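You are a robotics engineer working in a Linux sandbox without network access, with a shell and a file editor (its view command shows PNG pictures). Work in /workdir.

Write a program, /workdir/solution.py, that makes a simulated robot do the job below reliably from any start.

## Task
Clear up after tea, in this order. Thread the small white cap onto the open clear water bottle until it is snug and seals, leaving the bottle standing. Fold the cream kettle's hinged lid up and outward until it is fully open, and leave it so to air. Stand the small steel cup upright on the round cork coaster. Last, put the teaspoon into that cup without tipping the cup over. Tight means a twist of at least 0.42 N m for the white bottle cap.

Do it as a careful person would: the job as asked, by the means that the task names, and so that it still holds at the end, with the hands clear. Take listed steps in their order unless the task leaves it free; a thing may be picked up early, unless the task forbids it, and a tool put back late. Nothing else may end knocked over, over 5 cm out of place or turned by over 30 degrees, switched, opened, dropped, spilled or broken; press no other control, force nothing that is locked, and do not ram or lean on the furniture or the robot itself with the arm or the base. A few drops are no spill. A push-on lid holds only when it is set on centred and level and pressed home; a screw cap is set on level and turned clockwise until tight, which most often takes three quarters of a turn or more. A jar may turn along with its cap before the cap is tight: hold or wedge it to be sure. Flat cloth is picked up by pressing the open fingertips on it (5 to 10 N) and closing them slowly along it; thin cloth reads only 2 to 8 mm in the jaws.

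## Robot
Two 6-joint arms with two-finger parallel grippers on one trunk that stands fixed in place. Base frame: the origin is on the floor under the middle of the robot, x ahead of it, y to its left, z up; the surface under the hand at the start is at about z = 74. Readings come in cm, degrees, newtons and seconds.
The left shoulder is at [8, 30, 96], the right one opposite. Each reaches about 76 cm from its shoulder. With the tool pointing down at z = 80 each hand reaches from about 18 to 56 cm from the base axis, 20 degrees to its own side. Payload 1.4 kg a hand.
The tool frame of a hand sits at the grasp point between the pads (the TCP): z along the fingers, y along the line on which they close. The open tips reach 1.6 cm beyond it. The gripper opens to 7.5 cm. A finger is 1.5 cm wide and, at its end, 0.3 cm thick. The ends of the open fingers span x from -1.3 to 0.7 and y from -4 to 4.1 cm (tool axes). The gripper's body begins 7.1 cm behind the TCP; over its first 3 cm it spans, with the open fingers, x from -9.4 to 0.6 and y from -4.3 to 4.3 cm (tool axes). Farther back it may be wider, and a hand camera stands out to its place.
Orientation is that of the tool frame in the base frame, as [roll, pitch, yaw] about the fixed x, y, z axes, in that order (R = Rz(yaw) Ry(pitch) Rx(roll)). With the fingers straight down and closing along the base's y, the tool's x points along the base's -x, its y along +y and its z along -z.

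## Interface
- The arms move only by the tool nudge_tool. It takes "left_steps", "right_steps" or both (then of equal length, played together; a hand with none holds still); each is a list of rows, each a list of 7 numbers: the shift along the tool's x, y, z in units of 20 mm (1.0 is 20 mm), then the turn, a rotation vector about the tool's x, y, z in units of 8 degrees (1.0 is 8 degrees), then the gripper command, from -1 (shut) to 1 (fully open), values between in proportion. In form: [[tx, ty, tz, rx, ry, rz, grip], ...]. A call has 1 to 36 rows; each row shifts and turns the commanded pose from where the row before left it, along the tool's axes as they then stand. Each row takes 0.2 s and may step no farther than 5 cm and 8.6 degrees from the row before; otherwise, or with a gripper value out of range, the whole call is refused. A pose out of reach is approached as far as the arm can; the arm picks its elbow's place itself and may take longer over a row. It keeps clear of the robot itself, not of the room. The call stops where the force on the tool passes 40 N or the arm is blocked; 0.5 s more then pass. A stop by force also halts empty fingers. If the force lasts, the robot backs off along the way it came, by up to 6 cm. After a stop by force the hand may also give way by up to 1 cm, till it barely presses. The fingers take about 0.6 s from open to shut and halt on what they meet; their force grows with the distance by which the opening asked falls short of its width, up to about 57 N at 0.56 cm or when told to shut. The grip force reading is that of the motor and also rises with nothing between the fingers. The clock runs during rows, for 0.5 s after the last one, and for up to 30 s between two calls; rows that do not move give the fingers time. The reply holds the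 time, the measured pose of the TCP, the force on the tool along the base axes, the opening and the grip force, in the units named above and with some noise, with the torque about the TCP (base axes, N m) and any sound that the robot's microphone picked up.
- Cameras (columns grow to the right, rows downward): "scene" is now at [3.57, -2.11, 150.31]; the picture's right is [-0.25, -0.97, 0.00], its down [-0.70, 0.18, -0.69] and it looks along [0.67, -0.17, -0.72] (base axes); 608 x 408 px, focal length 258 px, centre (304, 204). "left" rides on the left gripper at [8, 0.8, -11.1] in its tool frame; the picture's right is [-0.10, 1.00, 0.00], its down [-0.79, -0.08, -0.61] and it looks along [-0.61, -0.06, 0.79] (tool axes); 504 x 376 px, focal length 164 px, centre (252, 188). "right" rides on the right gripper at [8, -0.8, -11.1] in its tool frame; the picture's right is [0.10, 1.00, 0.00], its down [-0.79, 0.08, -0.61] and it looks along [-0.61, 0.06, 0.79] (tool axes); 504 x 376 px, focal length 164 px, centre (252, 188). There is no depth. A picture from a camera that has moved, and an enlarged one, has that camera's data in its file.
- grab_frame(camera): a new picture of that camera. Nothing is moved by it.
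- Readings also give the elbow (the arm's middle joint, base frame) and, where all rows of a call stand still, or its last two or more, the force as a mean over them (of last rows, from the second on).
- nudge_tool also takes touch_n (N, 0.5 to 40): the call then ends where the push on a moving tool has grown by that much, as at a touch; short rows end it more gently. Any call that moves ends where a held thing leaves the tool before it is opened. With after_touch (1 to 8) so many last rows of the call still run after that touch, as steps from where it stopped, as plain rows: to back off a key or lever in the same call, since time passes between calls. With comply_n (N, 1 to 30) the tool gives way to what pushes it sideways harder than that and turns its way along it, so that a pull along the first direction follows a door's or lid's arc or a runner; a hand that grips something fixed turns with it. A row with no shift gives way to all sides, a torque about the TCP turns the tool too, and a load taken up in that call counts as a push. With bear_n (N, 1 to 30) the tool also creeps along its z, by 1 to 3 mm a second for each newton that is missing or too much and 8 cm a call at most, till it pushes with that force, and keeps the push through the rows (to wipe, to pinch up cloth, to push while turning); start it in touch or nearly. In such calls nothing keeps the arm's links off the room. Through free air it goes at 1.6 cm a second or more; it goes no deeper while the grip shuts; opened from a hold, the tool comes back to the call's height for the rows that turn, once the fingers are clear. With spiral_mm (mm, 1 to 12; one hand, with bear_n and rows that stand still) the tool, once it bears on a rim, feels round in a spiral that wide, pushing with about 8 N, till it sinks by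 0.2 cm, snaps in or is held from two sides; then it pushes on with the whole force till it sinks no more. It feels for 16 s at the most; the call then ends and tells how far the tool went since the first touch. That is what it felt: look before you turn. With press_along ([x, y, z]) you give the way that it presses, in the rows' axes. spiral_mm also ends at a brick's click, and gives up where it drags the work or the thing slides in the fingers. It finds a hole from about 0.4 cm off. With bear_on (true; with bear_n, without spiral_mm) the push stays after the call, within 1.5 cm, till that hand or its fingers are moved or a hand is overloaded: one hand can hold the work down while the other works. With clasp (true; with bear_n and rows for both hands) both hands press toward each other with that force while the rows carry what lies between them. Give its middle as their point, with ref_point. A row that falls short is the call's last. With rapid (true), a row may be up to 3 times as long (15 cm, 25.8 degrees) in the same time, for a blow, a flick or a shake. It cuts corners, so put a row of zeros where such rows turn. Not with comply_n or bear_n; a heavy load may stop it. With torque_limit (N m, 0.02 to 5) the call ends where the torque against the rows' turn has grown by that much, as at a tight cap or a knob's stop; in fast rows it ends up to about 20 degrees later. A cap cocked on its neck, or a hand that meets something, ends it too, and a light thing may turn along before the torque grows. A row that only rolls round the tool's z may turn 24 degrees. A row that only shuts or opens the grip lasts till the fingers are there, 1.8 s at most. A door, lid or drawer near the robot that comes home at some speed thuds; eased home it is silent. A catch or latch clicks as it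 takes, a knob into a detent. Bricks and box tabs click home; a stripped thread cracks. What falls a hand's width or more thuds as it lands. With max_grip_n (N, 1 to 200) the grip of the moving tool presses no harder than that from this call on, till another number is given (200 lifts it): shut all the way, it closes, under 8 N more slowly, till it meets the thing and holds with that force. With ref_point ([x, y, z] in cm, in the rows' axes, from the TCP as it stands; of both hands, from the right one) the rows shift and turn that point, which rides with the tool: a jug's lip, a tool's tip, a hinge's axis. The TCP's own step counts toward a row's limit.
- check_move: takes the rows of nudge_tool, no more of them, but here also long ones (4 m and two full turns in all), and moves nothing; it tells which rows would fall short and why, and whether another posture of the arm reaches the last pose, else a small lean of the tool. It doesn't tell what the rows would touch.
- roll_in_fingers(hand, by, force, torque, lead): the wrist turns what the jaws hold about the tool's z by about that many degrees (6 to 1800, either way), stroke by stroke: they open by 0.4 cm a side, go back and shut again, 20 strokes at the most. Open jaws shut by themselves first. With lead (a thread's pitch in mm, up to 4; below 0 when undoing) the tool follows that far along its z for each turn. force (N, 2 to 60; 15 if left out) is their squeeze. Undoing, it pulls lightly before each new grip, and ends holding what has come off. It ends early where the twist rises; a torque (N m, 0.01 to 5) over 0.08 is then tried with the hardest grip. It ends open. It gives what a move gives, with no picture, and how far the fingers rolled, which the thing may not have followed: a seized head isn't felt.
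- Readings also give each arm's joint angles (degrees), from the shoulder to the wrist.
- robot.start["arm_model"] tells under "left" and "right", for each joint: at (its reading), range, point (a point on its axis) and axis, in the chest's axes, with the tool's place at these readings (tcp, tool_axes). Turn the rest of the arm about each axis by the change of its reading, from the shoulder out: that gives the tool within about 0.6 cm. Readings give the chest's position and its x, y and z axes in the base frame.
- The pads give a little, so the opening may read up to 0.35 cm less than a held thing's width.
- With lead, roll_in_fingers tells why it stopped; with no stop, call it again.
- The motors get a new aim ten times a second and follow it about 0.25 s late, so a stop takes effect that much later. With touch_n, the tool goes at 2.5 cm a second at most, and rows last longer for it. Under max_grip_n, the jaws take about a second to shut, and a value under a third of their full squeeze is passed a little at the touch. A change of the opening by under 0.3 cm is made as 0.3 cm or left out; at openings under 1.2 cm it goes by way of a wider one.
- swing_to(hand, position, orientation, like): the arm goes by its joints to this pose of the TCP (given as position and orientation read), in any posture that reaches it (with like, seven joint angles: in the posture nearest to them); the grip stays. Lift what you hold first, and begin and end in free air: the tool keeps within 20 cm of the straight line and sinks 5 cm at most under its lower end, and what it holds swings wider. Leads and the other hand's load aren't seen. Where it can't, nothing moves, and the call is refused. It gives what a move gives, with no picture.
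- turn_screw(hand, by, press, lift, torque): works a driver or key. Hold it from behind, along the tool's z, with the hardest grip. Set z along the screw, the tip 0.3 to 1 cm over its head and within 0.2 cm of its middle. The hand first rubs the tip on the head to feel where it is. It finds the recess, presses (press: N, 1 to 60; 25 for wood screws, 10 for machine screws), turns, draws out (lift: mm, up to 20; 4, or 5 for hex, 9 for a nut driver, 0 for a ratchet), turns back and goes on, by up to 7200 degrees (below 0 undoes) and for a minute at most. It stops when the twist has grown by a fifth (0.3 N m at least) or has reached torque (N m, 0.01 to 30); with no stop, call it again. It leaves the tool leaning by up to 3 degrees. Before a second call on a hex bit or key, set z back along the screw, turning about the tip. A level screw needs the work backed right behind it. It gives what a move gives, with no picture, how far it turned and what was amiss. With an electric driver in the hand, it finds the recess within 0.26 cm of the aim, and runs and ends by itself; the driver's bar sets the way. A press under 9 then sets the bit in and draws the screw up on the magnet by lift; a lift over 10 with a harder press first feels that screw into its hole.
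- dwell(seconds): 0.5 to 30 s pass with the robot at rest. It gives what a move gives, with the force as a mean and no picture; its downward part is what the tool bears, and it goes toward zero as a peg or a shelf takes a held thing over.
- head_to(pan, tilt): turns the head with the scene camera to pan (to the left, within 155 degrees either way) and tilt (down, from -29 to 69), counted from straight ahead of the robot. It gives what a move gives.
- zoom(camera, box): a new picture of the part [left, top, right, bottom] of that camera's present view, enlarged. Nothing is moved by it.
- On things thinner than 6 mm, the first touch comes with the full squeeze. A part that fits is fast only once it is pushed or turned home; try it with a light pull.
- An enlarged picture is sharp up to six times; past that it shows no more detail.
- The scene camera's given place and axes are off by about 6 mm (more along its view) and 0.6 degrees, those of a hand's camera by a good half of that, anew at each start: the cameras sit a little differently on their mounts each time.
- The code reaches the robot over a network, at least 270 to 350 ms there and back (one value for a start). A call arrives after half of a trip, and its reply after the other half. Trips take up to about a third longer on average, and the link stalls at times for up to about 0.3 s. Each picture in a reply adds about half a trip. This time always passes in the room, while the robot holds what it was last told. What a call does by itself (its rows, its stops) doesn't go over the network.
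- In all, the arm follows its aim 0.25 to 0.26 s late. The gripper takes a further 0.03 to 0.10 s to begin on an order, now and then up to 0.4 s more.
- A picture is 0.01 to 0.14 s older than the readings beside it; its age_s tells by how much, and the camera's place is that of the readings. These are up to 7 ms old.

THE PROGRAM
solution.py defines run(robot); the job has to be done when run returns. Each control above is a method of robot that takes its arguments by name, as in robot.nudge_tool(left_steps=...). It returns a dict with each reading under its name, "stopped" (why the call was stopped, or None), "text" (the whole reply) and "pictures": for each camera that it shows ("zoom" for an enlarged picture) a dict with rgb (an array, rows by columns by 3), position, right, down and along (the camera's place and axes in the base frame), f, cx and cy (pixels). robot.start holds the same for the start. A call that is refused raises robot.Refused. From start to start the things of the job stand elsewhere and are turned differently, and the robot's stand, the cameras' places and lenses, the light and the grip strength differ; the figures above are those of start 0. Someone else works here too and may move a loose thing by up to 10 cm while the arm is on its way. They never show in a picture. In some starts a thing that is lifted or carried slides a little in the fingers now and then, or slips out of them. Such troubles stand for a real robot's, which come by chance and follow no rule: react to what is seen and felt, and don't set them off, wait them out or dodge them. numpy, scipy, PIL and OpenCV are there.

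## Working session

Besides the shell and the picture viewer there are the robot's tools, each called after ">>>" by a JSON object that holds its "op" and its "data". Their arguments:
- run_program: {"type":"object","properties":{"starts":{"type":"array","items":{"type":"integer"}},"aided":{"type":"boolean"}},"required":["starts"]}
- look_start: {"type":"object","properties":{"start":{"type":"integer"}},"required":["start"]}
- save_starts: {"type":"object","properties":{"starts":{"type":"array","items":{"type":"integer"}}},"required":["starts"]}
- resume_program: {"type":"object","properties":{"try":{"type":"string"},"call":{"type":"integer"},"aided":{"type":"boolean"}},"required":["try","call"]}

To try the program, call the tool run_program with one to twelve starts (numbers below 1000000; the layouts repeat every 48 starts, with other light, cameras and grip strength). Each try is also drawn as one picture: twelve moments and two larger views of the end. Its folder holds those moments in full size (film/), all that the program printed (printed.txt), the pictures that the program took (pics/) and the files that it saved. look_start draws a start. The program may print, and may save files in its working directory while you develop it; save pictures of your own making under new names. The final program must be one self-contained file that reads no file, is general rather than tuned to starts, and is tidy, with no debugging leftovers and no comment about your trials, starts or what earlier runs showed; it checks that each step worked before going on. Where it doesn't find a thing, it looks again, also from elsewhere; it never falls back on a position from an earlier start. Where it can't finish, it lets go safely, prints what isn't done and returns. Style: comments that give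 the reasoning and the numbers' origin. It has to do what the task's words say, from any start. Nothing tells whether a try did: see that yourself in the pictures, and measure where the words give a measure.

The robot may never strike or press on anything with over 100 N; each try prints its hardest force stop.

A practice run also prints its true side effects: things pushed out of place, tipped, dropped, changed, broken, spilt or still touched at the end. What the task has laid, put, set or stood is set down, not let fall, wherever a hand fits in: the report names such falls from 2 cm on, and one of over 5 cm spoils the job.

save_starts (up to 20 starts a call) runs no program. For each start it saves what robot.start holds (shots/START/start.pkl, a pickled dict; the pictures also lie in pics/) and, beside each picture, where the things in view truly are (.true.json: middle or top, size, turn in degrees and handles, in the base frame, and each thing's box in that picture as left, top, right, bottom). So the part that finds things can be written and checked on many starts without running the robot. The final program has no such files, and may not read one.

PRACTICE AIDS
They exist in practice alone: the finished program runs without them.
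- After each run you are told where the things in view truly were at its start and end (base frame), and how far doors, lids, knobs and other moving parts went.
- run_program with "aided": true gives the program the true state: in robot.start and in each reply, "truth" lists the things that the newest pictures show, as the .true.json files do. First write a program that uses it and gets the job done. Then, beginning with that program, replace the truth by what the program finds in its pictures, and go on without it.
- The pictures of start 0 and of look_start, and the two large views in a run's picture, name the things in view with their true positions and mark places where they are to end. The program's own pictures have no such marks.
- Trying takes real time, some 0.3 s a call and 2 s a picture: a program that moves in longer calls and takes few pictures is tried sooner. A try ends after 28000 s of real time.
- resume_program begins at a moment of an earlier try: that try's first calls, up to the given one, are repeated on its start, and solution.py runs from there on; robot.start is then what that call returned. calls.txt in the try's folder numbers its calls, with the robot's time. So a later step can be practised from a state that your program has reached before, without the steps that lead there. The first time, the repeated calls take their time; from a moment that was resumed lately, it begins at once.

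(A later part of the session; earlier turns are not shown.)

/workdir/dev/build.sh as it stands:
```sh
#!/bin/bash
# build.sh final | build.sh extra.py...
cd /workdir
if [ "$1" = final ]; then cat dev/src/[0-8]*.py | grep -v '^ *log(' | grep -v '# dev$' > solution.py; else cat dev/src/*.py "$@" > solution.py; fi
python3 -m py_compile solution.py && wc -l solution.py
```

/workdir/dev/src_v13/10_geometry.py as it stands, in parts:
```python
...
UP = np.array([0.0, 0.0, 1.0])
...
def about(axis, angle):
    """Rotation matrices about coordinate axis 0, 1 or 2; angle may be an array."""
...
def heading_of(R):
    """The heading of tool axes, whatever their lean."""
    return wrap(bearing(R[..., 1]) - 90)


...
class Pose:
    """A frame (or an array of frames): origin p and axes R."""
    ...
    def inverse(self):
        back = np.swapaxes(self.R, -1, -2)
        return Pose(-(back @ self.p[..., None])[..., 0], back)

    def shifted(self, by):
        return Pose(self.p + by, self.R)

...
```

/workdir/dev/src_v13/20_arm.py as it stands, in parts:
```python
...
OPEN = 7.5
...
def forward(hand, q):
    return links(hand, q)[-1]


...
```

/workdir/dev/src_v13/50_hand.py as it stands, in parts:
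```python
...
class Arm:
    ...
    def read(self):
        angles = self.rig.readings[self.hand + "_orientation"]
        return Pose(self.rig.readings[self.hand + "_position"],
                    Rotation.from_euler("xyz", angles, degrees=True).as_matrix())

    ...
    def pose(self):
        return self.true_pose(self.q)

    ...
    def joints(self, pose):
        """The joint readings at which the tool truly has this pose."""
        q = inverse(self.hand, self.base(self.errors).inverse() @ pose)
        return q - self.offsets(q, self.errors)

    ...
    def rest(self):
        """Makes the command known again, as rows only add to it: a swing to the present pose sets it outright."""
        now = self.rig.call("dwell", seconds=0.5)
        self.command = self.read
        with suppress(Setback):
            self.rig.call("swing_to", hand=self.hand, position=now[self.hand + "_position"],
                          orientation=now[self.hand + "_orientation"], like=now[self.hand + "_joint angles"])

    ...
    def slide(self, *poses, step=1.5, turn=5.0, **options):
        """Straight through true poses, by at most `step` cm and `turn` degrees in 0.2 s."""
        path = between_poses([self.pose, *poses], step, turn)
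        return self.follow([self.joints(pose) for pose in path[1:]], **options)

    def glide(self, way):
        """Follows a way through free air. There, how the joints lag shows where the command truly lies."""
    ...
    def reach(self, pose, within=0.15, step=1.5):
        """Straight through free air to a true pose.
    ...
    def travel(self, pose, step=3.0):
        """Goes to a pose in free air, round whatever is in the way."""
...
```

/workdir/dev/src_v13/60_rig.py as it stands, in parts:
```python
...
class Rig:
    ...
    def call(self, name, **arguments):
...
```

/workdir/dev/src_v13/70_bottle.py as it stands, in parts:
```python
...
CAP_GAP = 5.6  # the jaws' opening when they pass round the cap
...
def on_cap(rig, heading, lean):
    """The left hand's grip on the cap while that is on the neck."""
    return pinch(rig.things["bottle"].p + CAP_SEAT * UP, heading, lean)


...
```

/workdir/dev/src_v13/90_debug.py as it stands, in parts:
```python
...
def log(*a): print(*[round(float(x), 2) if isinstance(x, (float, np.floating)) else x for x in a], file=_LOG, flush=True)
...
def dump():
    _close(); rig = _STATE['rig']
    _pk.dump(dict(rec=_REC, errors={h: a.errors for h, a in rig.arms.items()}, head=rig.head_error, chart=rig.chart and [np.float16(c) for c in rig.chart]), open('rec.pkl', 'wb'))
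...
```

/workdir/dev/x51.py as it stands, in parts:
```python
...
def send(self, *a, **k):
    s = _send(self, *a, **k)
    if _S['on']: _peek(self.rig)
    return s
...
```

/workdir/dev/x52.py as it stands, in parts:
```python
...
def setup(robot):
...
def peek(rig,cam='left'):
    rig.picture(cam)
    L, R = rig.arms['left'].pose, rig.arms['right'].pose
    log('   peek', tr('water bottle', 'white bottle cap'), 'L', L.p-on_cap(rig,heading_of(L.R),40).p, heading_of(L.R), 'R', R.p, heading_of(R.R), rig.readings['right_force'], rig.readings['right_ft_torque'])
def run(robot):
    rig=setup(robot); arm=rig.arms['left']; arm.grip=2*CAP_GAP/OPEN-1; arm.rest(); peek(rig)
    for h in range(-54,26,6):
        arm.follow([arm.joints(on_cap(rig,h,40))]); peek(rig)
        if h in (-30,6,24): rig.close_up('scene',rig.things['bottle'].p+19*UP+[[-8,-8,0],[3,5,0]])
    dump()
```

View /workdir/dev/v.png

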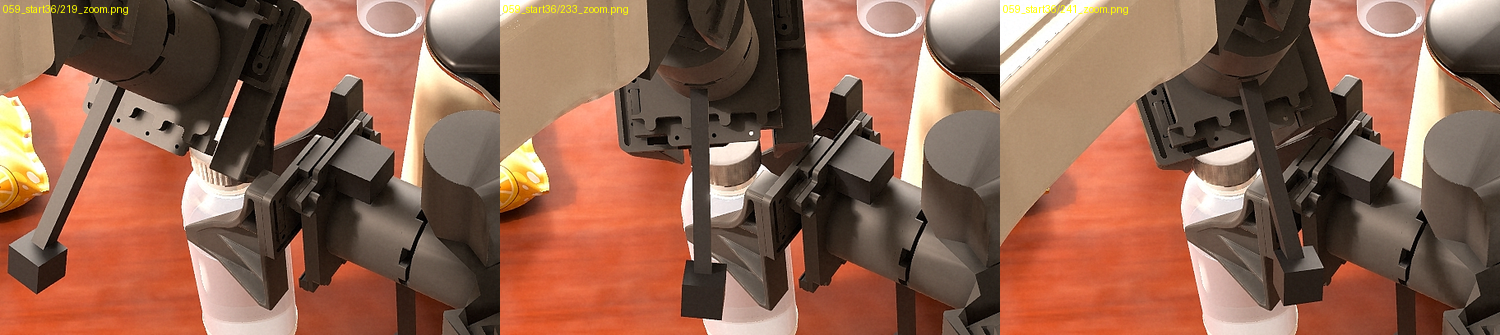

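```bash
cd /workdir && python3 - <<'E'
s=open('dev/x52.py').read()
head=s[:s.index('def run(robot):')]
open('dev/x53.py','w').write(head+'''def run(robot):
    rig=setup(robot); arm=rig.arms['left']; arm.grip=2*CAP_GAP/OPEN-1; arm.rest()
    arm.reach(on_cap(rig,-60,40)); peek(rig)
    def sweep(a,b,step,up=0): return arm.joints(on_cap(rig,np.linspace(a,b,int(abs(b-a)/step)+2),40).shifted(up*UP))[1:]
    for step in (2,3,4,6):
        for a,b in ((-60,25),(25,-60)):
            arm.glide(sweep(a,b,step)); log('step',step,a,b); peek(rig)
    # friction
    arm.slide(arm.pose.shifted(5*UP)); arm.rest()
    q0=arm.q
    for j in range(6):
        out=[]
        for s in (1,-1,1,-1,1,-1):
            c=q0+2.0*s*np.eye(6)[j]
            arm.send([forward('left',(c+inverse('left',arm.command))/2),forward('left',c)]); out.append((c-arm.q)[j])
        log('joint',j,np.array(out))
        arm.send([forward('left',q0)])
    dump()
''')
E
dev/build.sh dev/x53.py
```

```text
1904 solution.py
```

>>> {"op": "resume_program", "data": {"try": "058_start36", "call": 173, "aided": true}}

```text
start 36: the program ran to its end; ended at 328 s after 70 calls; force stops 0; side effects: water bottle is still touched; picture: runs/060_start36/film.png
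truly, at the start (base frame, cm): water bottle middle [61.5, 13.0, 82.9], turned 178.0 degrees; kettle lid middle [71.2, -4.9, 93.9], turned to -0.0 degrees (shut 0.0, open 82.0); steel cup middle [48.6, -28.6, 76.6], turned -6.0 degrees; coaster middle [45.4, 2.6, 74.3], turned 135.0 degrees; teaspoon middle [40.4, -16.6, 74.7], turned -100.0 degrees; white bottle cap middle [60.9, 21.0, 74.8], turned -180.0 degrees; battery middle [60.5, -51.0, 74.5], turned 90.0 degrees; battery middle [63.0, -51.0, 74.5], turned -100.0 degrees; used battery box middle [58.0, -60.5, 76.2], turned -180.0 degrees; wipe pack lid middle [74.5, 41.5, 79.0], turned to -0.0 degrees (shut 0.0, open 150.0); wet wipe pack middle [74.5, 41.5, 76.6], turned 112.0 degrees; drying cloth middle [77.9, -37.2, 74.1], its own corners [[88.5, -21.3, 74.2], [62.9, -26.3, 74.5], [67.7, -52.2, 74.1], [93.2, -47.1, 74.3]], 100% lying open; kettle switch middle [76.4, -14.7, 76.2], turned to -0.0 degrees (shut 0.0, open 14.0); kettle middle [74.0, -5.0, 83.8], turned 0.0 degrees
truly, at the end (base frame, cm): water bottle middle [61.4, 13.2, 83.0], turned 178.0 degrees; kettle lid middle [71.2, -4.9, 93.9], turned to -0.0 degrees (shut 0.0, open 82.0); steel cup middle [48.6, -28.6, 76.6], turned -6.0 degrees; coaster middle [45.4, 2.6, 74.3], turned 135.0 degrees; teaspoon middle [40.4, -16.6, 74.7], turned -100.0 degrees; white bottle cap middle [61.4, 13.2, 91.6], turned 94.0 degrees; kettle middle [74.0, -5.0, 83.8], turned 0.0 degrees; wipe pack lid middle [74.5, 41.5, 79.0], turned to -0.0 degrees (shut 0.0, open 150.0); steel flask middle [92.0, 22.9, 84.6], turned 60.0 degrees; wet wipe pack middle [74.5, 41.5, 76.6], turned 112.0 degrees; kettle switch middle [76.4, -14.7, 76.2], turned to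 -0.0 degrees (shut 0.0, open 14.0); blue bottle cap middle [96.5, 3.9, 89.8], turned 180.0 degrees; frosted bottle middle [96.5, 3.9, 82.1], turned -180.0 degrees; white strainer collar middle [94.8, 36.4, 75.8], turned 180.0 degrees; toothpick tray middle [89.0, -18.5, 74.4], turned -160.0 degrees
truly, parts that move: kettle lid turns from 0 (shut) to 82 (open) degrees: -0 at the start, -0 to -0 on the way, -0 at the end; wipe pack lid turns from 0 (shut) to 150 (open) degrees: -0 at the start, -0 to -0 on the way, -0 at the end; kettle switch turns from 0 (shut) to 14 (open) degrees: -0 at the start, -0 to -0 on the way, -0 at the end
```

```bash
cd /workdir && grep -v '^  #' runs/060_start36/log.txt | cut -c1-250; grep '^  #' runs/060_start36/log.txt | head -14 | cut -c1-150
```

```text
   peek water bottle:[61.4, 13.1, 83.0] y178.0 t1 white bottle cap:[61.5, 13.0, 91.6] y94.0 t1 L [ 0.1  -0.06 -0.  ] -60.22 R [60.39 11.79 87.25] 61.71 [-0.4, -0.9, 2.1] [-0.1, 0.03, -0.02]
step 2 -60 25
   peek water bottle:[61.4, 13.1, 83.0] y178.0 t1 white bottle cap:[61.5, 13.1, 91.6] y94.0 t1 L [-0.05 -0.17  0.34] 24.82 R [60.38 11.81 87.25] 61.71 [-1.2, -0.8, 1.2] [-0.09, 0.02, 0.02]
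step 2 25 -60
   peek water bottle:[61.4, 13.1, 83.0] y178.0 t0 white bottle cap:[61.4, 13.1, 91.6] y94.0 t0 L [0.1  0.06 0.09] -59.68 R [60.35 11.85 87.29] 61.91 [-0.3, -0.6, 0.4] [-0.07, -0.04, 0.05]
step 3 -60 25
   peek water bottle:[61.4, 13.1, 83.0] y178.0 t0 white bottle cap:[61.4, 13.1, 91.6] y94.0 t0 L [ 0.03 -0.09 -0.02] 24.8 R [60.37 11.85 87.29] 61.91 [0.3, -0.8, 1.0] [-0.07, -0.11, 0.03]
step 3 25 -60
   peek water bottle:[61.4, 13.2, 83.0] y178.0 t0 white bottle cap:[61.4, 13.2, 91.6] y94.0 t0 L [-0.05  0.21  0.01] -59.72 R [60.35 11.88 87.28] 62.01 [0.5, 0.0, 0.5] [-0.07, -0.05, 0.02]
step 4 -60 25
   peek water bottle:[61.4, 13.1, 83.0] y178.0 t0 white bottle cap:[61.4, 13.1, 91.6] y94.0 t0 L [ 0.03 -0.01  0.12] 24.95 R [60.35 11.86 87.27] 61.91 [-1.0, -1.3, 1.3] [-0.04, -0.08, 0.01]
step 4 25 -60
   peek water bottle:[61.4, 13.2, 83.0] y178.0 t0 white bottle cap:[61.4, 13.2, 91.6] y94.0 t0 L [-0.04  0.05  0.05] -59.66 R [60.35 11.87 87.28] 62.01 [-0.8, -0.3, 1.0] [0.0, -0.08, 0.02]
step 6 -60 25
   peek water bottle:[61.4, 13.1, 83.0] y178.0 t0 white bottle cap:[61.4, 13.1, 91.6] y94.0 t0 L [ 0.02 -0.1   0.17] 24.63 R [60.36 11.87 87.28] 62.01 [-1.8, -0.7, 1.7] [-0.06, -0.01, 0.0]
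step 6 25 -60
   peek water bottle:[61.3, 13.2, 83.0] y178.0 t0 white bottle cap:[61.4, 13.2, 91.6] y94.0 t0 L [0.09 0.06 0.05] -59.85 R [60.35 11.88 87.27] 61.91 [-0.3, -1.1, 0.2] [0.0, -0.09, 0.07]
joint 0 [ 0.07 -0.02  0.02 -0.2   0.07 -0.04]
joint 1 [ 0.9  -0.86 -0.21 -2.39  0.98 -0.37]
joint 2 [ 0.44 -0.53 -0.09 -1.98 -2.04  1.15]
joint 3 [ 0.83  0.46 -0.57 -0.81 -0.41  1.04]
joint 4 [ 0.5  -0.39  0.49 -0.51  0.53 -0.33]
joint 5 [ 0.32 -0.17  0.43 -0.38  0.11 -0.33]
  #3 213.6 l n=0 [60.46 13.33 91.51] F [5.6, -1.8, 2.0] T [-0.02, 0.01, 0.01] g 5.57 0.1 {'hand': 'left', 'position': [60.86, 13.6, 92.12], 'orientati
  #4 214.7 l n=1 [60.89 13.11 92.62] F [-3.5, 0.4, -3.6] T [0.0, -0.02, 0.06] g 5.57 0.2  
  #6 223.2 l n=36 [60.27 12.09 92.86] F [-8.0, 4.1, -2.1] T [-0.01, -0.04, -0.06] g 5.57 0.1  
  #7 225.4 l n=7 [60.36 11.8  92.96] F [-8.5, 5.8, -2.8] T [-0.06, -0.03, -0.06] g 5.57 0.1  
  #9 233.9 l n=36 [60.65 13.08 92.69] F [-1.6, -0.9, -0.5] T [0.03, 0.02, 0.1] g 5.57 0.0  
  #10 236.2 l n=7 [60.89 13.23 92.72] F [-11.7, 1.2, -2.6] T [0.0, -0.04, 0.06] g 5.57 0.0  
  #12 243.3 l n=29 [60.44 11.88 92.61] F [-0.4, 0.6, 1.9] T [0.03, 0.06, 0.0] g 5.57 0.1  
  #14 250.4 l n=29 [60.74 13.38 92.63] F [-14.4, 1.3, -2.7] T [0.0, -0.08, 0.1] g 5.57 0.1  
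  #16 256.1 l n=22 [60.44 11.96 92.75] F [-8.6, 5.1, -3.1] T [-0.07, -0.03, -0.07] g 5.57 0.2  
  #18 261.9 l n=22 [60.74 13.22 92.67] F [-10.5, 1.6, -2.0] T [0.02, -0.05, 0.11] g 5.57 0.1  
  #20 266.2 l n=15 [60.42 11.87 92.79] F [-13.4, 6.1, -3.1] T [-0.08, -0.04, -0.03] g 5.57 0.1  
  #22 270.5 l n=15 [60.88 13.23 92.67] F [-11.5, 0.6, -3.7] T [0.04, -0.11, 0.06] g 5.57 0.1  
  #24 272.6 l n=4 [60.52 13.43 97.39] F [-4.1, -0.1, -1.8] T [0.05, -0.06, 0.06] g 5.57 0.0  
  #26 275.0 l n=0 [60.53 13.43 97.  ] F [4.5, -0.7, 1.2] T [0.02, 0.0, -0.03] g 5.57 0.1 {'hand': 'left', 'position': [60.97, 13.72, 98.13], 'orientat
```

```bash
cd /workdir && grep -A60 '#26 ' runs/060_start36/log.txt | cut -c1-200; sed -n '118,152p' runs/058_start36/log.txt | cut -c1-220
```

```text
  #26 275.0 l n=0 [60.53 13.43 97.  ] F [4.5, -0.7, 1.2] T [0.02, 0.0, -0.03] g 5.57 0.1 {'hand': 'left', 'position': [60.97, 13.72, 98.13], 'orientation': [177.4, 42.6, 117.6], 'like': [10.7, 57.2, 0
  #27 276.2 l n=2 [61.02 15.23 96.81] F [7.9, -1.4, 1.6] T [-0.02, 0.04, 0.01] g 5.57 0.1  
  #28 277.5 l n=2 [59.94 11.56 97.49] F [-7.6, 1.4, -3.5] T [-0.01, -0.12, -0.07] g 5.57 0.0  
  #29 278.8 l n=2 [60.98 15.31 97.33] F [-11.7, 0.9, -3.1] T [-0.02, -0.11, -0.09] g 5.57 0.0  
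  #30 280.0 l n=2 [59.92 11.72 96.58] F [7.8, -1.3, 2.0] T [-0.02, 0.01, 0.01] g 5.57 0.0  
  #31 281.2 l n=2 [60.93 15.24 96.9 ] F [-9.5, 0.7, -3.4] T [-0.03, -0.07, 0.0] g 5.57 0.1  
  #32 282.7 l n=2 [59.9  11.59 96.88] F [-10.2, 2.2, -4.2] T [-0.05, -0.09, -0.02] g 5.57 0.0  
joint 0 [ 0.07 -0.02  0.02 -0.2   0.07 -0.04]
  #33 283.7 l n=1 [60.5  13.3  97.09] F [2.9, -1.1, 1.4] T [-0.01, -0.01, -0.07] g 5.57 0.0  
  #34 284.9 l n=2 [60.51 13.39 95.13] F [7.5, -2.3, 0.8] T [0.04, 0.07, 0.06] g 5.57 0.0  
  #35 286.3 l n=2 [60.45 13.34 97.61] F [-5.8, 0.7, -3.9] T [-0.01, -0.09, -0.02] g 5.57 0.1  
  #36 287.5 l n=2 [60.62 13.32 95.84] F [-1.6, 0.3, 0.9] T [0.06, 0.02, 0.09] g 5.57 0.1  
  #37 288.8 l n=2 [60.46 13.37 98.07] F [-6.7, 0.1, -2.2] T [0.02, -0.07, 0.0] g 5.57 0.1  
  #38 290.4 l n=2 [60.44 13.4  95.6 ] F [-12.9, 1.6, -2.6] T [0.01, -0.12, -0.01] g 5.57 0.1  
  #39 291.6 l n=2 [60.4  13.47 97.89] F [10.5, -0.6, 2.2] T [0.0, 0.05, -0.04] g 5.57 0.0  
joint 1 [ 0.9  -0.86 -0.21 -2.39  0.98 -0.37]
  #40 292.7 l n=1 [60.48 13.48 97.38] F [-7.4, 0.9, -2.3] T [0.01, -0.05, 0.01] g 5.57 0.0  
  #41 294.0 l n=2 [59.97 13.6  96.05] F [-11.0, 0.9, -3.1] T [0.09, -0.13, -0.03] g 5.57 0.1  
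  #42 295.2 l n=2 [60.96 13.35 97.75] F [-2.2, 0.4, -1.1] T [0.03, -0.02, 0.03] g 5.57 0.0  
  #43 296.5 l n=2 [59.96 13.54 95.51] F [-8.8, 0.5, -2.3] T [0.04, -0.08, 0.0] g 5.57 0.0  
  #44 298.0 l n=2 [60.92 13.2  97.66] F [10.2, -1.7, 1.5] T [-0.06, 0.07, -0.05] g 5.57 0.1  
  #45 299.2 l n=2 [59.93 13.56 95.1 ] F [9.2, -1.0, 1.5] T [-0.02, 0.05, 0.02] g 5.57 0.0  
  #46 300.4 l n=2 [60.89 13.3  98.04] F [0.4, -0.1, -0.5] T [0.0, -0.04, 0.01] g 5.57 0.1  
joint 2 [ 0.44 -0.53 -0.09 -1.98 -2.04  1.15]
  #47 301.4 l n=1 [60.55 13.35 96.76] F [11.5, -2.6, 2.1] T [-0.02, 0.09, -0.02] g 5.57 0.0  
  #48 302.7 l n=2 [59.88 13.55 96.62] F [10.7, -0.9, 2.0] T [-0.05, 0.08, -0.01] g 5.57 0.1  
  #49 303.9 l n=2 [61.22 13.26 97.02] F [7.2, -1.3, 1.8] T [0.01, 0.12, 0.04] g 5.57 0.2  
  #50 305.1 l n=2 [59.82 13.63 96.53] F [7.9, -0.7, 1.3] T [0.06, 0.05, -0.01] g 5.57 0.0  
  #51 306.3 l n=2 [61.1  13.28 97.19] F [-2.9, 1.3, -1.7] T [0.04, 0.03, -0.02] g 5.57 0.0  
  #52 307.9 l n=2 [59.8  13.63 96.71] F [4.1, -1.7, 1.5] T [0.04, 0.05, 0.06] g 5.57 0.0  
  #53 309.3 l n=2 [61.17 13.26 96.72] F [-4.8, 1.2, -1.5] T [0.01, -0.03, 0.03] g 5.57 0.1  
joint 3 [ 0.83  0.46 -0.57 -0.81 -0.41  1.04]
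  #54 310.4 l n=1 [60.56 13.51 96.48] F [-11.4, 1.8, -4.0] T [-0.03, -0.08, 0.03] g 5.57 0.0  
  #55 311.6 l n=2 [60.35 13.02 96.92] F [5.9, -0.8, 1.2] T [0.04, 0.04, 0.03] g 5.57 0.1  
  #56 312.8 l n=2 [60.72 13.82 97.18] F [-6.7, 0.3, -2.0] T [-0.05, -0.06, -0.01] g 5.57 0.0  
  #57 314.1 l n=2 [60.35 13.11 96.56] F [-4.6, 0.6, -1.1] T [0.09, 0.02, 0.08] g 5.57 0.0  
  #58 315.5 l n=2 [60.61 13.91 96.43] F [-6.1, 1.4, -2.1] T [-0.06, -0.05, -0.01] g 5.57 0.1  
  #59 316.7 l n=2 [60.41 13.01 97.47] F [0.8, -0.3, 0.4] T [0.02, -0.04, 0.02] g 5.57 0.0  
  #60 318.0 l n=2 [60.65 13.93 96.63] F [4.4, -1.3, 0.5] T [0.01, 0.09, 0.03] g 5.57 0.1  
joint 4 [ 0.5  -0.39  0.49 -0.51  0.53 -0.33]
  #61 319.0 l n=1 [60.52 13.5  97.07] F [0.2, -0.7, 0.3] T [0.04, 0.03, 0.05] g 5.57 0.1  
  #62 320.2 l n=2 [60.62 13.47 96.81] F [4.0, -0.7, 1.7] T [-0.03, 0.03, 0.02] g 5.57 0.1  
  #63 321.5 l n=2 [60.34 13.38 96.21] F [-2.4, 0.6, -2.4] T [-0.05, -0.03, -0.01] g 5.57 0.1  
  #64 322.7 l n=2 [60.66 13.49 96.85] F [7.7, -0.6, 2.3] T [-0.01, 0.12, 0.03] g 5.57 0.0  
  #65 323.9 l n=2 [60.36 13.43 96.12] F [-7.2, 0.5, -3.0] T [0.09, -0.08, 0.0] g 5.57 0.2  
  #66 325.2 l n=2 [60.65 13.56 96.66] F [-8.1, 0.8, -2.8] T [0.01, -0.01, 0.06] g 5.57 0.0  
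  #67 326.4 l n=2 [60.37 13.42 96.58] F [-3.2, -0.6, -1.3] T [0.0, -0.02, -0.01] g 5.57 0.1  
joint 5 [ 0.32 -0.17  0.43 -0.38  0.11 -0.33]
  #68 327.5 l n=1 [60.55 13.48 97.13] F [7.0, -1.4, 1.1] T [0.03, 0.08, 0.06] g 5.57 0.1  
   peek water bottle:[61.5, 12.8, 83.0] y178.0 t2 white bottle cap:[61.7, 12.9, 91.8] y176.0 t2 L [  0.37 -40.27  -0.14] 25.19 R [60.54 11.63 87.31] 61.71 [-0.2, -2.3, 1.4] [-0.05, 0.07, 0.06]
  #120 180.8 l n=1 [60.36 12.   91.94] F [-9.1, 4.4, -1.5] T [-0.03, -0.09, 0.06] g 5.59 0.1  
   peek water bottle:[61.5, 12.8, 83.0] y178.0 t2 white bottle cap:[61.7, 12.9, 91.8] y176.0 t2 L [ -0.56 -39.66   0.2 ] 24.84 R [60.54 11.64 87.31] 61.71 [0.3, -1.6, 1.0] [0.0, 0.03, 0.11]
  #122 184.4 l n=1 [60.32 11.95 91.91] F [-5.9, 2.0, 0.6] T [-0.04, 0.03, 0.01] g 4.16 40.5 {'max_grip_n': 45} 
   peek water bottle:[61.5, 12.8, 83.0] y178.0 t1 white bottle cap:[61.7, 12.9, 91.8] y176.0 t1 L [ -0.49 -39.56   0.18] 24.88 R [60.52 11.66 87.3 ] 61.71 [-0.9, -1.9, 2.0] [-0.05, 0.0, 0.0]
  #123 186.5 l n=4 [60.24 12.24 91.9 ] F [10.8, -3.9, 4.6] T [-0.21, 0.13, 0.24] g 4.16 39.6  
   peek water bottle:[61.5, 12.9, 83.0] y177.0 t2 white bottle cap:[61.7, 13.2, 91.8] y168.0 t2 L [  0.17 -39.17  -0.06] 16.88 R [60.51 11.78 87.31] 61.31 [-0.8, -0.5, -0.1] [0.35, -0.17, -0.08]
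  #124 188.4 l n=3 [60.29 12.27 91.88] F [6.7, -2.9, 4.0] T [-0.09, 0.12, 0.1] g 4.16 40.3  
   peek water bottle:[61.5, 12.9, 83.0] y177.0 t2 white bottle cap:[61.7, 13.0, 91.7] y161.0 t2 L [ -0.1  -39.19   0.04] 9.86 R [60.54 11.73 87.3 ] 61.31 [-0.8, -0.5, 1.4] [-0.04, 0.04, -0.11]
  #125 190.4 l n=3 [60.32 12.48 91.89] F [11.1, -3.7, 3.7] T [-0.09, 0.09, 0.15] g 4.16 40.2  
   peek water bottle:[61.5, 12.9, 83.0] y177.0 t2 white bottle cap:[61.7, 13.0, 91.7] y153.0 t2 L [  0.12 -39.19  -0.04] 1.42 R [60.53 11.7  87.32] 61.31 [-0.3, -1.1, 0.8] [0.09, 0.04, -0.07]
  #126 192.3 l n=3 [60.29 12.47 91.87] F [9.3, -2.9, 3.0] T [-0.07, 0.13, 0.12] g 4.16 40.6  
   peek water bottle:[61.5, 12.9, 83.0] y177.0 t2 white bottle cap:[61.7, 13.0, 91.7] y146.0 t2 L [ -0.01 -39.2    0.01] -6.11 R [60.53 11.69 87.31] 61.31 [-0.9, -2.6, 1.6] [-0.07, 0.01, -0.09]
  #127 194.2 l n=3 [60.35 12.81 91.84] F [5.3, -3.0, 2.3] T [-0.04, 0.18, 0.59] g 4.16 40.4  
   peek water bottle:[61.5, 12.9, 83.0] y177.0 t2 white bottle cap:[61.7, 13.1, 91.7] y140.0 t2 L [  0.54 -39.11  -0.19] -11.99 R [60.54 11.74 87.32] 61.11 [-2.3, -1.1, 2.0] [-0.14, -0.01, -0.47]
  #128 195.9 l n=2 [60.24 12.81 91.8 ] F [-3.3, 0.6, -0.4] T [-0.29, -0.21, 0.13] g 4.16 40.1  
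   peek water bottle:[61.5, 13.0, 83.0] y177.0 t2 white bottle cap:[61.7, 13.2, 91.7] y135.0 t2 L [  0.38 -39.19  -0.14] -17.0 R [60.53 11.79 87.33] 61.31 [-1.4, -1.4, 1.0] [0.06, -0.06, -0.16]
  #129 197.8 l n=3 [60.21 12.96 91.71] F [-6.5, 1.9, 0.8] T [-0.24, -0.06, 0.12] g 4.16 39.6  
   peek water bottle:[61.4, 13.1, 83.0] y177.0 t1 white bottle cap:[61.6, 13.1, 91.7] y127.0 t1 L [  0.26 -38.77  -0.09] -25.09 R [60.43 11.82 87.3 ] 61.5 [-0.9, -0.9, 1.5] [-0.01, 0.11, -0.14]
  #130 199.7 l n=3 [60.25 13.13 91.7 ] F [-7.4, 0.3, 0.3] T [-0.15, -0.13, 0.08] g 4.16 40.0  
   peek water bottle:[61.3, 13.1, 83.0] y177.0 t1 white bottle cap:[61.5, 13.1, 91.7] y119.0 t1 L [  0.46 -38.83  -0.16] -33.34 R [60.4  11.84 87.3 ] 61.7 [-1.6, -2.2, 0.9] [0.01, 0.04, -0.11]
  #131 201.6 l n=3 [60.28 13.15 91.69] F [-6.5, 0.9, -0.2] T [-0.29, -0.01, 0.06] g 4.16 40.2  
   peek water bottle:[61.3, 13.1, 83.0] y178.0 t1 white bottle cap:[61.5, 13.1, 91.7] y111.0 t1 L [  0.77 -38.96  -0.27] -41.54 R [60.39 11.84 87.29] 61.7 [-1.6, -1.4, 1.7] [0.08, 0.01, -0.17]
  #132 203.5 l n=3 [60.43 13.35 91.67] F [-12.3, 2.0, 1.4] T [-0.15, -0.11, 0.15] g 4.16 39.7  
   peek water bottle:[61.3, 13.1, 83.0] y178.0 t1 white bottle cap:[61.5, 13.1, 91.7] y101.0 t1 L [  1.11 -38.98  -0.39] -50.66 R [60.39 11.83 87.29] 61.7 [-2.3, -0.3, 0.9] [0.12, 0.06, -0.11]
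  #133 205.4 l n=3 [60.46 13.33 91.66] F [-9.0, 1.1, -0.6] T [-0.29, 0.05, 0.1] g 4.16 39.5  
   peek water bottle:[61.3, 13.1, 83.0] y178.0 t1 white bottle cap:[61.5, 13.1, 91.6] y95.0 t1 L [  1.31 -39.02  -0.46] -57.78 R [60.37 11.82 87.3 ] 61.8 [-1.7, -1.2, 2.3] [0.03, -0.01, -0.18]
  #134 206.9 l n=1 [60.49 13.31 91.67] F [-11.0, 1.1, -0.1] T [-0.33, 0.02, 0.13] g 4.16 40.6  
   peek water bottle:[61.3, 13.1, 83.0] y178.0 t1 white bottle cap:[61.5, 13.1, 91.6] y93.0 t1 L [  1.37 -38.95  -0.48] -59.2 R [60.36 11.82 87.3 ] 61.8 [-2.6, -1.0, 1.9] [0.0, 0.01, -0.11]
stroke -1.0 84.2 0.13 [-0.29  0.14 -0.95] 4.16 water bottle:[61.3, 13.1, 83.0] y178.0 t1 white bottle cap:[61.5, 13.1, 91.6] y93.0 t1
  #135 208.5 l n=1 [60.5  13.3  91.71] F [-8.2, 0.7, -0.6] T [-0.13, -0.05, 0.0] g 4.16 40.6  
   peek water bottle:[61.3, 13.1, 83.0] y178.0 t1 white bottle cap:[61.5, 13.1, 91.6] y94.0 t1 L [  1.52 -39.04  -0.54] -59.23 R [60.36 11.82 87.3 ] 61.9 [-2.4, -1.8, 1.3] [-0.06, 0.12, -0.01]
  #136 210.2 l n=1 [60.45 13.35 91.65] F [-5.9, 0.8, -0.1] T [-0.1, -0.02, 0.01] g 5.57 0.0  
   peek water bottle:[61.3, 13.1, 83.0] y178.0 t1 white bottle cap:[61.5, 13.1, 91.6] y94.0 t1 L [  1.52 -38.85  -0.54] -59.33 R [60.36 11.82 87.3 ] 61.9 [-0.6, -1.4, 0.8] [-0.09, 0.08, -0.04]
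  #137 214.5 l n=15 [60.28 11.81 92.48] F [-5.9, 3.0, -1.3] T [-0.09, -0.07, -0.07] g 5.57 0.0  
```

```bash
cd /workdir && python3 - <<'E'
s=open('dev/x52.py').read()
head=s[:s.index('def run(robot):')]
open('dev/x54.py','w').write(head+'''def run(robot):
    rig=setup(robot); arm=rig.arms['left']; arm.grip=2*CAP_GAP/OPEN-1; arm.rest()
    def show(tag): log('=',tag, rig.readings['time_s'], arm.pose.p, 'q', np.array(rig.readings['left_joint angles']), 'lead', inverse('left',arm.command)-arm.q, rig.readings['left_force'])
    for h,off in ((-60,[0,0,3.2]),(25,[0,0,3.2]),(-60,[-6,4,3.2])):
        arm.slide(on_cap(rig,heading_of(arm.pose.R),40).shifted(3.2*UP))
        arm.travel(on_cap(rig,h,40).shifted(off)); show('reached')
        for _ in range(5): rig.call('dwell',seconds=0.5); show('dwell')
        for _ in range(5): arm.send([arm.command]) if False else rig.call('nudge_tool',left_steps=[[0.0]*6+[arm.grip]]); show('zero')
        for s in (1,-1,1,-1,1,-1): arm.send([arm.command@Pose([0,0,0],about(2,2*s))]); show('roll')
        for s in (1,-1,1,-1,1,-1): arm.send([arm.command.shifted(0.25*s*k*UP) for k in range(1,7)]); show('z %d'%s)
    dump()
''')
E
dev/build.sh dev/x54.py
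```

```text
1897 solution.py
```

>>> {"op": "resume_program", "data": {"try": "058_start36", "call": 173, "aided": true}}

```text
start 36: the program ran to its end; ended at 317 s after 77 calls; force stops 0; side effects: water bottle is still touched; picture: runs/061_start36/film.png
truly, at the start (base frame, cm): water bottle middle [61.5, 13.0, 82.9], turned 178.0 degrees; kettle lid middle [71.2, -4.9, 93.9], turned to -0.0 degrees (shut 0.0, open 82.0); steel cup middle [48.6, -28.6, 76.6], turned -6.0 degrees; coaster middle [45.4, 2.6, 74.3], turned 135.0 degrees; teaspoon middle [40.4, -16.6, 74.7], turned -100.0 degrees; white bottle cap middle [60.9, 21.0, 74.8], turned -180.0 degrees; battery middle [60.5, -51.0, 74.5], turned 90.0 degrees; battery middle [63.0, -51.0, 74.5], turned -100.0 degrees; used battery box middle [58.0, -60.5, 76.2], turned -180.0 degrees; wipe pack lid middle [74.5, 41.5, 79.0], turned to -0.0 degrees (shut 0.0, open 150.0); wet wipe pack middle [74.5, 41.5, 76.6], turned 112.0 degrees; drying cloth middle [77.9, -37.2, 74.1], its own corners [[88.5, -21.3, 74.2], [62.9, -26.3, 74.5], [67.7, -52.2, 74.1], [93.2, -47.1, 74.3]], 100% lying open; kettle switch middle [76.4, -14.7, 76.2], turned to -0.0 degrees (shut 0.0, open 14.0); kettle middle [74.0, -5.0, 83.8], turned 0.0 degrees
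truly, at the end (base frame, cm): water bottle middle [61.4, 13.1, 83.0], turned 178.0 degrees; kettle lid middle [71.2, -4.9, 93.9], turned to -0.0 degrees (shut 0.0, open 82.0); steel cup middle [48.6, -28.6, 76.6], turned -6.0 degrees; coaster middle [45.4, 2.6, 74.3], turned 135.0 degrees; teaspoon middle [40.4, -16.6, 74.7], turned -100.0 degrees; white bottle cap middle [61.4, 13.1, 91.6], turned 94.0 degrees; kettle middle [74.0, -5.0, 83.8], turned 0.0 degrees; wipe pack lid middle [74.5, 41.5, 79.0], turned to -0.0 degrees (shut 0.0, open 150.0); steel flask middle [92.0, 22.9, 84.6], turned 60.0 degrees; wet wipe pack middle [74.5, 41.5, 76.6], turned 112.0 degrees; kettle switch middle [76.4, -14.7, 76.2], turned to -0.0 degrees (shut 0.0, open 14.0); blue bottle cap middle [96.5, 3.9, 89.8], turned 180.0 degrees; frosted bottle middle [96.5, 3.9, 82.1], turned -180.0 degrees; white strainer collar middle [94.8, 36.4, 75.8], turned 180.0 degrees; toothpick tray middle [89.0, -18.5, 74.4], turned -160.0 degrees
truly, parts that move: kettle lid turns from 0 (shut) to 82 (open) degrees: -0 at the start, -0 to -0 on the way, -0 at the end; wipe pack lid turns from 0 (shut) to 150 (open) degrees: -0 at the start, -0 to -0 on the way, -0 at the end; kettle switch turns from 0 (shut) to 14 (open) degrees: -0 at the start, -0 to -0 on the way, -0 at the end
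```

```bash
cd /workdir && grep '^=' runs/061_start36/log.txt | cut -c1-200
```

```text
= reached 216.1 [60.74 13.16 95.85] q [ 10.9  55.1   0.   32.5  60.7  59.9 -42.1] lead [0.24 0.42 0.   0.04 0.3  0.24] [-7.9, 0.1, -2.4]
= dwell 217.4 [60.76 13.17 95.86] q [ 10.9  55.1   0.   32.5  60.7  59.9 -42. ] lead [ 0.2   0.54 -0.25  0.23  0.21  0.25] [-7.2, 0.4, -2.4]
= dwell 218.7 [60.76 13.18 95.86] q [ 10.9  55.1   0.   32.5  60.7  59.9 -42. ] lead [ 0.19  0.55 -0.26  0.23  0.21  0.24] [-8.1, 0.9, -1.7]
= dwell 220.0 [60.77 13.18 95.86] q [ 10.9  55.1   0.   32.5  60.7  59.9 -42. ] lead [ 0.21  0.7  -0.57  0.47  0.29  0.3 ] [-7.1, 0.4, -2.7]
= dwell 221.4 [60.77 13.19 95.86] q [ 10.9  55.1   0.   32.5  60.7  59.9 -42. ] lead [ 0.2   0.71 -0.58  0.48  0.29  0.29] [-6.5, 0.8, -1.4]
= dwell 222.7 [60.78 13.2  95.86] q [ 10.9  55.1   0.   32.5  60.7  59.9 -42. ] lead [ 0.2   0.76 -0.69  0.58  0.34  0.38] [-6.2, 0.5, -1.6]
= zero 223.7 [60.78 13.2  95.86] q [ 10.9  55.1   0.   32.5  60.7  59.9 -42. ] lead [ 0.2   0.76 -0.69  0.58  0.34  0.38] [-6.6, 0.5, -1.8]
= zero 224.8 [60.78 13.2  95.86] q [ 10.9  55.1   0.   32.4  60.7  59.9 -42. ] lead [ 0.2   0.76 -0.69  0.58  0.34  0.38] [-5.5, -0.3, -2.3]
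= zero 225.8 [60.79 13.21 95.86] q [ 10.9  55.1   0.   32.4  60.7  59.9 -42. ] lead [ 0.18  0.71 -0.59  0.52  0.33  0.37] [-6.8, 0.3, -1.1]
= zero 226.8 [60.79 13.21 95.86] q [ 10.9  55.1   0.   32.4  60.7  59.9 -42. ] lead [ 0.18  0.71 -0.59  0.52  0.33  0.37] [-6.6, 0.7, -2.0]
= zero 227.9 [60.78 13.22 95.88] q [ 10.9  55.1   0.   32.4  60.7  59.9 -42. ] lead [ 0.18  0.74 -0.6   0.5   0.33  0.36] [-6.3, 0.2, -2.2]
= roll 228.9 [60.79 13.21 95.7 ] q [ 10.9  55.1   0.   32.9  60.5  59.7 -43.9] lead [ 0.13 -0.04  0.54 -0.22  0.13  0.37] [8.3, -1.3, 2.9]
= roll 229.9 [60.82 13.26 95.54] q [ 10.8  55.6   0.   32.3  60.8  59.6 -42.6] lead [ 0.1   0.04  0.04  0.08  0.14 -0.24] [9.0, -1.2, 1.8]
= roll 230.9 [60.7  13.35 94.75] q [ 10.8  55.2   0.   34.5  59.9  59.7 -44. ] lead [ 0.   -0.46 -0.53  0.18  0.05  0.2 ] [7.1, -0.9, 0.7]
= roll 232.2 [60.81 13.23 95.57] q [ 10.8  55.3   0.   32.8  60.4  59.6 -42.6] lead [ 0.1   0.5  -0.84  0.69  0.02 -0.2 ] [6.3, -0.1, 1.2]
= roll 233.2 [60.84 13.25 95.55] q [ 10.8  55.3   0.   32.8  60.5  59.6 -43.9] lead [ 0.04 -0.39  0.88 -0.37 -0.01  0.3 ] [4.4, -0.1, 2.2]
= roll 234.2 [60.7  13.26 95.41] q [ 10.8  55.4   0.   33.   60.6  59.6 -42.8] lead [ 0.1   0.31 -0.69  0.24  0.01 -0.47] [-6.8, 0.9, -1.3]
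= z 1 236.3 [60.76 13.17 97.37] q [ 10.8  60.1   0.   19.3  68.9  59.6 -42.6] lead [ 0.16  2.37 -3.98  2.26 -0.02 -0.23] [-6.7, 0.6, -0.7]
= z -1 238.4 [60.71 13.41 94.65] q [ 10.6  56.6   0.   32.   61.4  59.6 -42.5] lead [-0.07 -1.01  0.36 -0.49 -0.02 -0.23] [14.5, -0.8, 2.3]
= z 1 240.4 [60.77 13.17 97.43] q [ 10.8  60.6   0.   18.2  69.5  59.6 -42.5] lead [ 0.16  1.56 -2.22  1.3  -0.02 -0.23] [-4.8, 1.1, -1.7]
= z -1 242.4 [60.76 13.35 94.8 ] q [ 10.7  56.9   0.   31.3  61.6  59.6 -42.5] lead [-0.01 -1.13  0.87 -0.66  0.04 -0.15] [6.6, -1.6, 2.9]
= z 1 244.5 [60.79 13.21 97.45] q [ 10.8  60.8   0.   17.6  69.7  59.6 -42.5] lead [ 0.1   2.16 -3.42  2.01 -0.06 -0.14] [-3.3, 0.8, -0.4]
= z -1 246.6 [60.71 13.34 94.62] q [ 10.7  56.6   0.   32.1  61.2  59.6 -42.5] lead [-0.01 -1.24  0.73 -0.69 -0.07 -0.22] [1.1, -0.5, 0.7]
= reached 251.2 [60.33 11.87 95.9 ] q [ 23.3  54.4   0.   33.7  59.9 117.1  40.1] lead [-0.21  0.8  -0.62  0.58 -0.47 -0.3 ] [-6.9, 4.8, -1.6]
= dwell 252.6 [60.33 11.86 95.91] q [ 23.3  54.4   0.   33.7  59.9 117.1  40.1] lead [-0.2   0.76 -0.51  0.51 -0.46 -0.29] [-6.4, 2.5, -1.8]
= dwell 253.9 [60.34 11.85 95.91] q [ 23.3  54.4   0.   33.7  59.9 117.1  40.1] lead [-0.18  0.86 -0.76  0.72 -0.39 -0.31] [-6.2, 3.1, -2.3]
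= dwell 255.2 [60.34 11.85 95.91] q [ 23.3  54.4   0.   33.7  59.9 117.1  40.1] lead [-0.18  0.86 -0.76  0.72 -0.39 -0.31] [-6.2, 3.6, -1.3]
= dwell 256.5 [60.34 11.85 95.91] q [ 23.3  54.4   0.   33.7  59.9 117.1  40.1] lead [-0.18  0.86 -0.76  0.72 -0.39 -0.31] [-6.6, 3.3, -1.4]
= dwell 257.8 [60.34 11.84 95.91] q [ 23.3  54.4   0.   33.7  59.9 117.1  40.1] lead [-0.17  0.83 -0.7   0.69 -0.38 -0.3 ] [-6.9, 3.7, -2.3]
= zero 258.9 [60.35 11.84 95.91] q [ 23.3  54.4   0.   33.7  59.9 117.1  40.1] lead [-0.17  0.78 -0.6   0.65 -0.38 -0.3 ] [-7.2, 3.0, -2.4]
= zero 260.0 [60.35 11.84 95.91] q [ 23.3  54.4   0.   33.6  59.9 117.1  40.1] lead [-0.17  0.78 -0.6   0.65 -0.38 -0.3 ] [-6.0, 3.9, -1.4]
= zero 261.0 [60.35 11.84 95.91] q [ 23.3  54.4   0.   33.6  59.9 117.1  40.1] lead [-0.17  0.78 -0.6   0.65 -0.38 -0.3 ] [-5.8, 2.8, -2.3]
= zero 262.0 [60.35 11.83 95.91] q [ 23.3  54.5   0.   33.6  59.9 117.1  40.1] lead [-0.16  0.75 -0.55  0.62 -0.38 -0.3 ] [-5.6, 3.4, -2.1]
= zero 263.1 [60.35 11.83 95.91] q [ 23.3  54.5   0.   33.6  59.9 117.1  40.1] lead [-0.16  0.75 -0.55  0.62 -0.38 -0.3 ] [-5.7, 3.7, -1.7]
= roll 264.1 [60.35 11.88 95.89] q [ 23.4  54.9   0.   32.9  60.2 117.5  38.8] lead [-0.17  1.03 -1.15  0.91 -0.13  0.35] [-8.8, 5.2, -2.8]
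= roll 265.1 [60.42 11.91 95.39] q [ 23.4  55.7   0.   32.4  60.6 117.6  40. ] lead [-0.1  -0.59  0.92 -0.22  0.19 -0.37] [4.4, -2.8, 0.6]
= roll 266.1 [60.5  11.81 95.58] q [ 23.5  56.8   0.   29.9  61.9 117.7  39. ] lead [-0.1  -1.08  2.27 -0.94  0.15  0.5 ] [11.5, -4.8, 2.8]
= roll 267.2 [60.34 11.94 94.83] q [ 23.4  56.6   0.   31.7  61.3 117.6  40.2] lead [-0.11 -1.32  1.26 -0.68  0.13 -0.27] [8.3, -3.7, 1.6]
= roll 268.2 [60.33 11.92 95.23] q [ 23.5  56.1   0.   31.9  61.  117.7  39. ] lead [-0.15 -0.06 -0.38  0.32  0.06  0.49] [6.7, -2.8, 1.8]
= roll 269.2 [60.34 11.89 95.13] q [ 23.4  56.    0.   32.1  61.  117.6  40.3] lead [-0.08 -0.96  1.19 -0.62  0.1  -0.11] [10.7, -4.9, 2.2]
= z 1 271.2 [60.3  11.81 97.51] q [ 23.5  59.4   0.   20.2  68.3 117.6  40.2] lead [ 0.    0.98 -0.84  0.7   0.08 -0.27] [-4.6, 2.4, -1.0]
= z -1 273.3 [60.28 11.99 94.56] q [ 23.3  56.4   0.   32.6  60.8 117.6  40.2] lead [-0.14 -1.17  0.46 -0.33  0.14 -0.14] [9.5, -4.2, 2.0]
= z 1 275.3 [60.3  11.76 97.37] q [ 23.5  59.5   0.   20.4  68.3 117.6  40.2] lead [ 0.07  0.17  0.46 -0.02  0.15 -0.19] [-5.4, 2.9, -1.2]
= z -1 277.3 [60.3  11.96 94.77] q [ 23.4  56.4   0.   32.2  61.1 117.6  40.3] lead [-0.13 -1.22  0.99 -0.63  0.11 -0.14] [7.4, -3.2, 1.3]
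= z 1 279.3 [60.29 11.76 97.41] q [ 23.5  59.4   0.   20.5  68.2 117.6  40.2] lead [ 0.05  0.42  0.06  0.17  0.12 -0.14] [-1.1, 1.3, -0.6]
= z -1 281.3 [60.23 11.98 94.6 ] q [ 23.4  56.2   0.   32.8  60.8 117.6  40.3] lead [-0.12 -0.88 -0.01 -0.14  0.13 -0.06] [9.7, -5.0, 1.8]
= reached 286.6 [54.93 17.14 95.58] q [  7.5  32.9   0.   71.4  45.5  58.7 -45.2] lead [ 0.29 -0.79  0.5  -0.25  0.47  0.45] [10.4, -1.6, 2.8]
= dwell 287.9 [54.82 17.13 95.53] q [  7.6  32.8   0.   71.8  45.4  58.7 -45.2] lead [ 0.31 -0.56  0.02 -0.03  0.46  0.53] [6.0, -0.5, 1.4]
= dwell 289.2 [54.81 17.13 95.53] q [  7.6  32.7   0.   71.8  45.4  58.7 -45.2] lead [ 0.31 -0.53 -0.02 -0.01  0.46  0.53] [5.6, -0.9, 0.7]
= dwell 290.6 [54.81 17.13 95.53] q [  7.6  32.7   0.   71.8  45.4  58.7 -45.2] lead [ 0.31 -0.53 -0.02 -0.01  0.46  0.53] [5.7, -0.9, 0.7]
= dwell 291.9 [54.81 17.13 95.53] q [  7.6  32.7   0.   71.8  45.4  58.7 -45.2] lead [ 0.31 -0.53 -0.02 -0.01  0.46  0.53] [5.6, -1.1, 1.0]
= dwell 293.2 [54.8  17.14 95.53] q [  7.6  32.7   0.   71.8  45.4  58.7 -45.2] lead [ 0.3  -0.5  -0.06 -0.01  0.46  0.52] [4.9, -1.1, 1.3]
= zero 294.2 [54.8  17.14 95.54] q [  7.6  32.7   0.   71.8  45.4  58.7 -45.2] lead [ 0.3  -0.5  -0.04 -0.03  0.46  0.52] [5.5, 0.0, 0.3]
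= zero 295.2 [54.8  17.14 95.54] q [  7.6  32.7   0.   71.8  45.4  58.7 -45.2] lead [ 0.3  -0.5  -0.04 -0.03  0.46  0.52] [5.8, -0.8, 0.5]
= zero 296.3 [54.8  17.14 95.54] q [  7.6  32.7   0.   71.8  45.4  58.7 -45.2] lead [ 0.3  -0.5  -0.04 -0.03  0.46  0.52] [5.5, 0.2, 1.2]
= zero 297.3 [54.8  17.14 95.54] q [  7.6  32.7   0.   71.8  45.4  58.7 -45.2] lead [ 0.3  -0.5  -0.04 -0.03  0.46  0.52] [5.4, -1.1, 0.7]
= zero 298.3 [54.79 17.14 95.54] q [  7.6  32.7   0.   71.8  45.4  58.7 -45.2] lead [ 0.3  -0.48 -0.08 -0.01  0.46  0.52] [5.9, 0.5, 0.1]
= roll 299.3 [54.84 17.12 95.61] q [  7.6  32.3   0.   72.4  44.9  58.6 -47. ] lead [ 0.27 -0.4  -0.13  0.21  0.33  0.64] [6.9, -0.6, 1.4]
= roll 300.3 [54.76 17.1  95.6 ] q [  7.6  32.3   0.   72.4  45.   58.4 -45.8] lead [ 0.29 -0.15 -0.59  0.39  0.15 -0.09] [-3.2, -0.4, -2.1]
= roll 301.4 [54.87 17.15 95.66] q [  7.6  32.2   0.   72.4  45.   58.4 -47.3] lead [ 0.2  -0.42 -0.03  0.13  0.15  0.3 ] [8.7, -0.8, 1.0]
= roll 302.5 [54.86 17.19 95.85] q [  7.4  32.2   0.   72.1  45.2  58.4 -45.9] lead [ 0.14 -0.07 -0.23  0.18  0.04 -0.22] [9.1, -0.4, 1.9]
= roll 303.5 [54.94 17.2  95.73] q [  7.5  32.2   0.   72.4  44.8  58.4 -47.3] lead [ 0.13 -0.37 -0.    0.22  0.13  0.27] [1.9, 0.6, 0.7]
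= roll 304.5 [54.81 17.15 95.7 ] q [  7.4  32.2   0.   72.4  45.   58.2 -46.1] lead [ 0.17 -0.09 -0.53  0.37 -0.06 -0.33] [-2.8, -0.1, -1.0]
= z 1 306.5 [54.78 17.19 97.16] q [  7.4  32.1   0.   69.2  48.2  58.2 -46.1] lead [ 0.11  0.2  -1.12  0.81 -0.1  -0.3 ] [-5.4, -0.5, -3.9]
= z -1 308.6 [54.89 17.2  96.05] q [  7.4  32.2   0.   71.7  45.4  58.3 -45.7] lead [ 0.09 -0.09  0.21 -0.16 -0.02 -0.06] [4.8, 0.7, 0.9]
= z 1 310.6 [54.81 17.16 97.16] q [  7.4  32.1   0.   69.4  47.9  58.3 -45.7] lead [ 0.16  0.16 -1.07  0.9   0.01  0.01] [-1.7, 0.0, -2.5]
= z -1 312.6 [54.83 17.14 96.03] q [  7.4  32.2   0.   71.9  45.4  58.3 -45.7] lead [ 0.17  0.01  0.   -0.05 -0.    0.07] [3.1, 0.6, 0.9]
= z 1 314.6 [54.73 17.19 97.05] q [  7.4  32.1   0.   69.5  47.9  58.3 -45.7] lead [ 0.12  0.15 -1.25  0.84 -0.05 -0.01] [-2.9, -0.2, -3.0]
= z -1 316.7 [54.82 17.18 95.96] q [  7.4  32.2   0.   71.9  45.4  58.3 -45.7] lead [ 0.12  0.04 -0.2   0.09 -0.03  0.03] [3.7, -0.1, 1.7]
```

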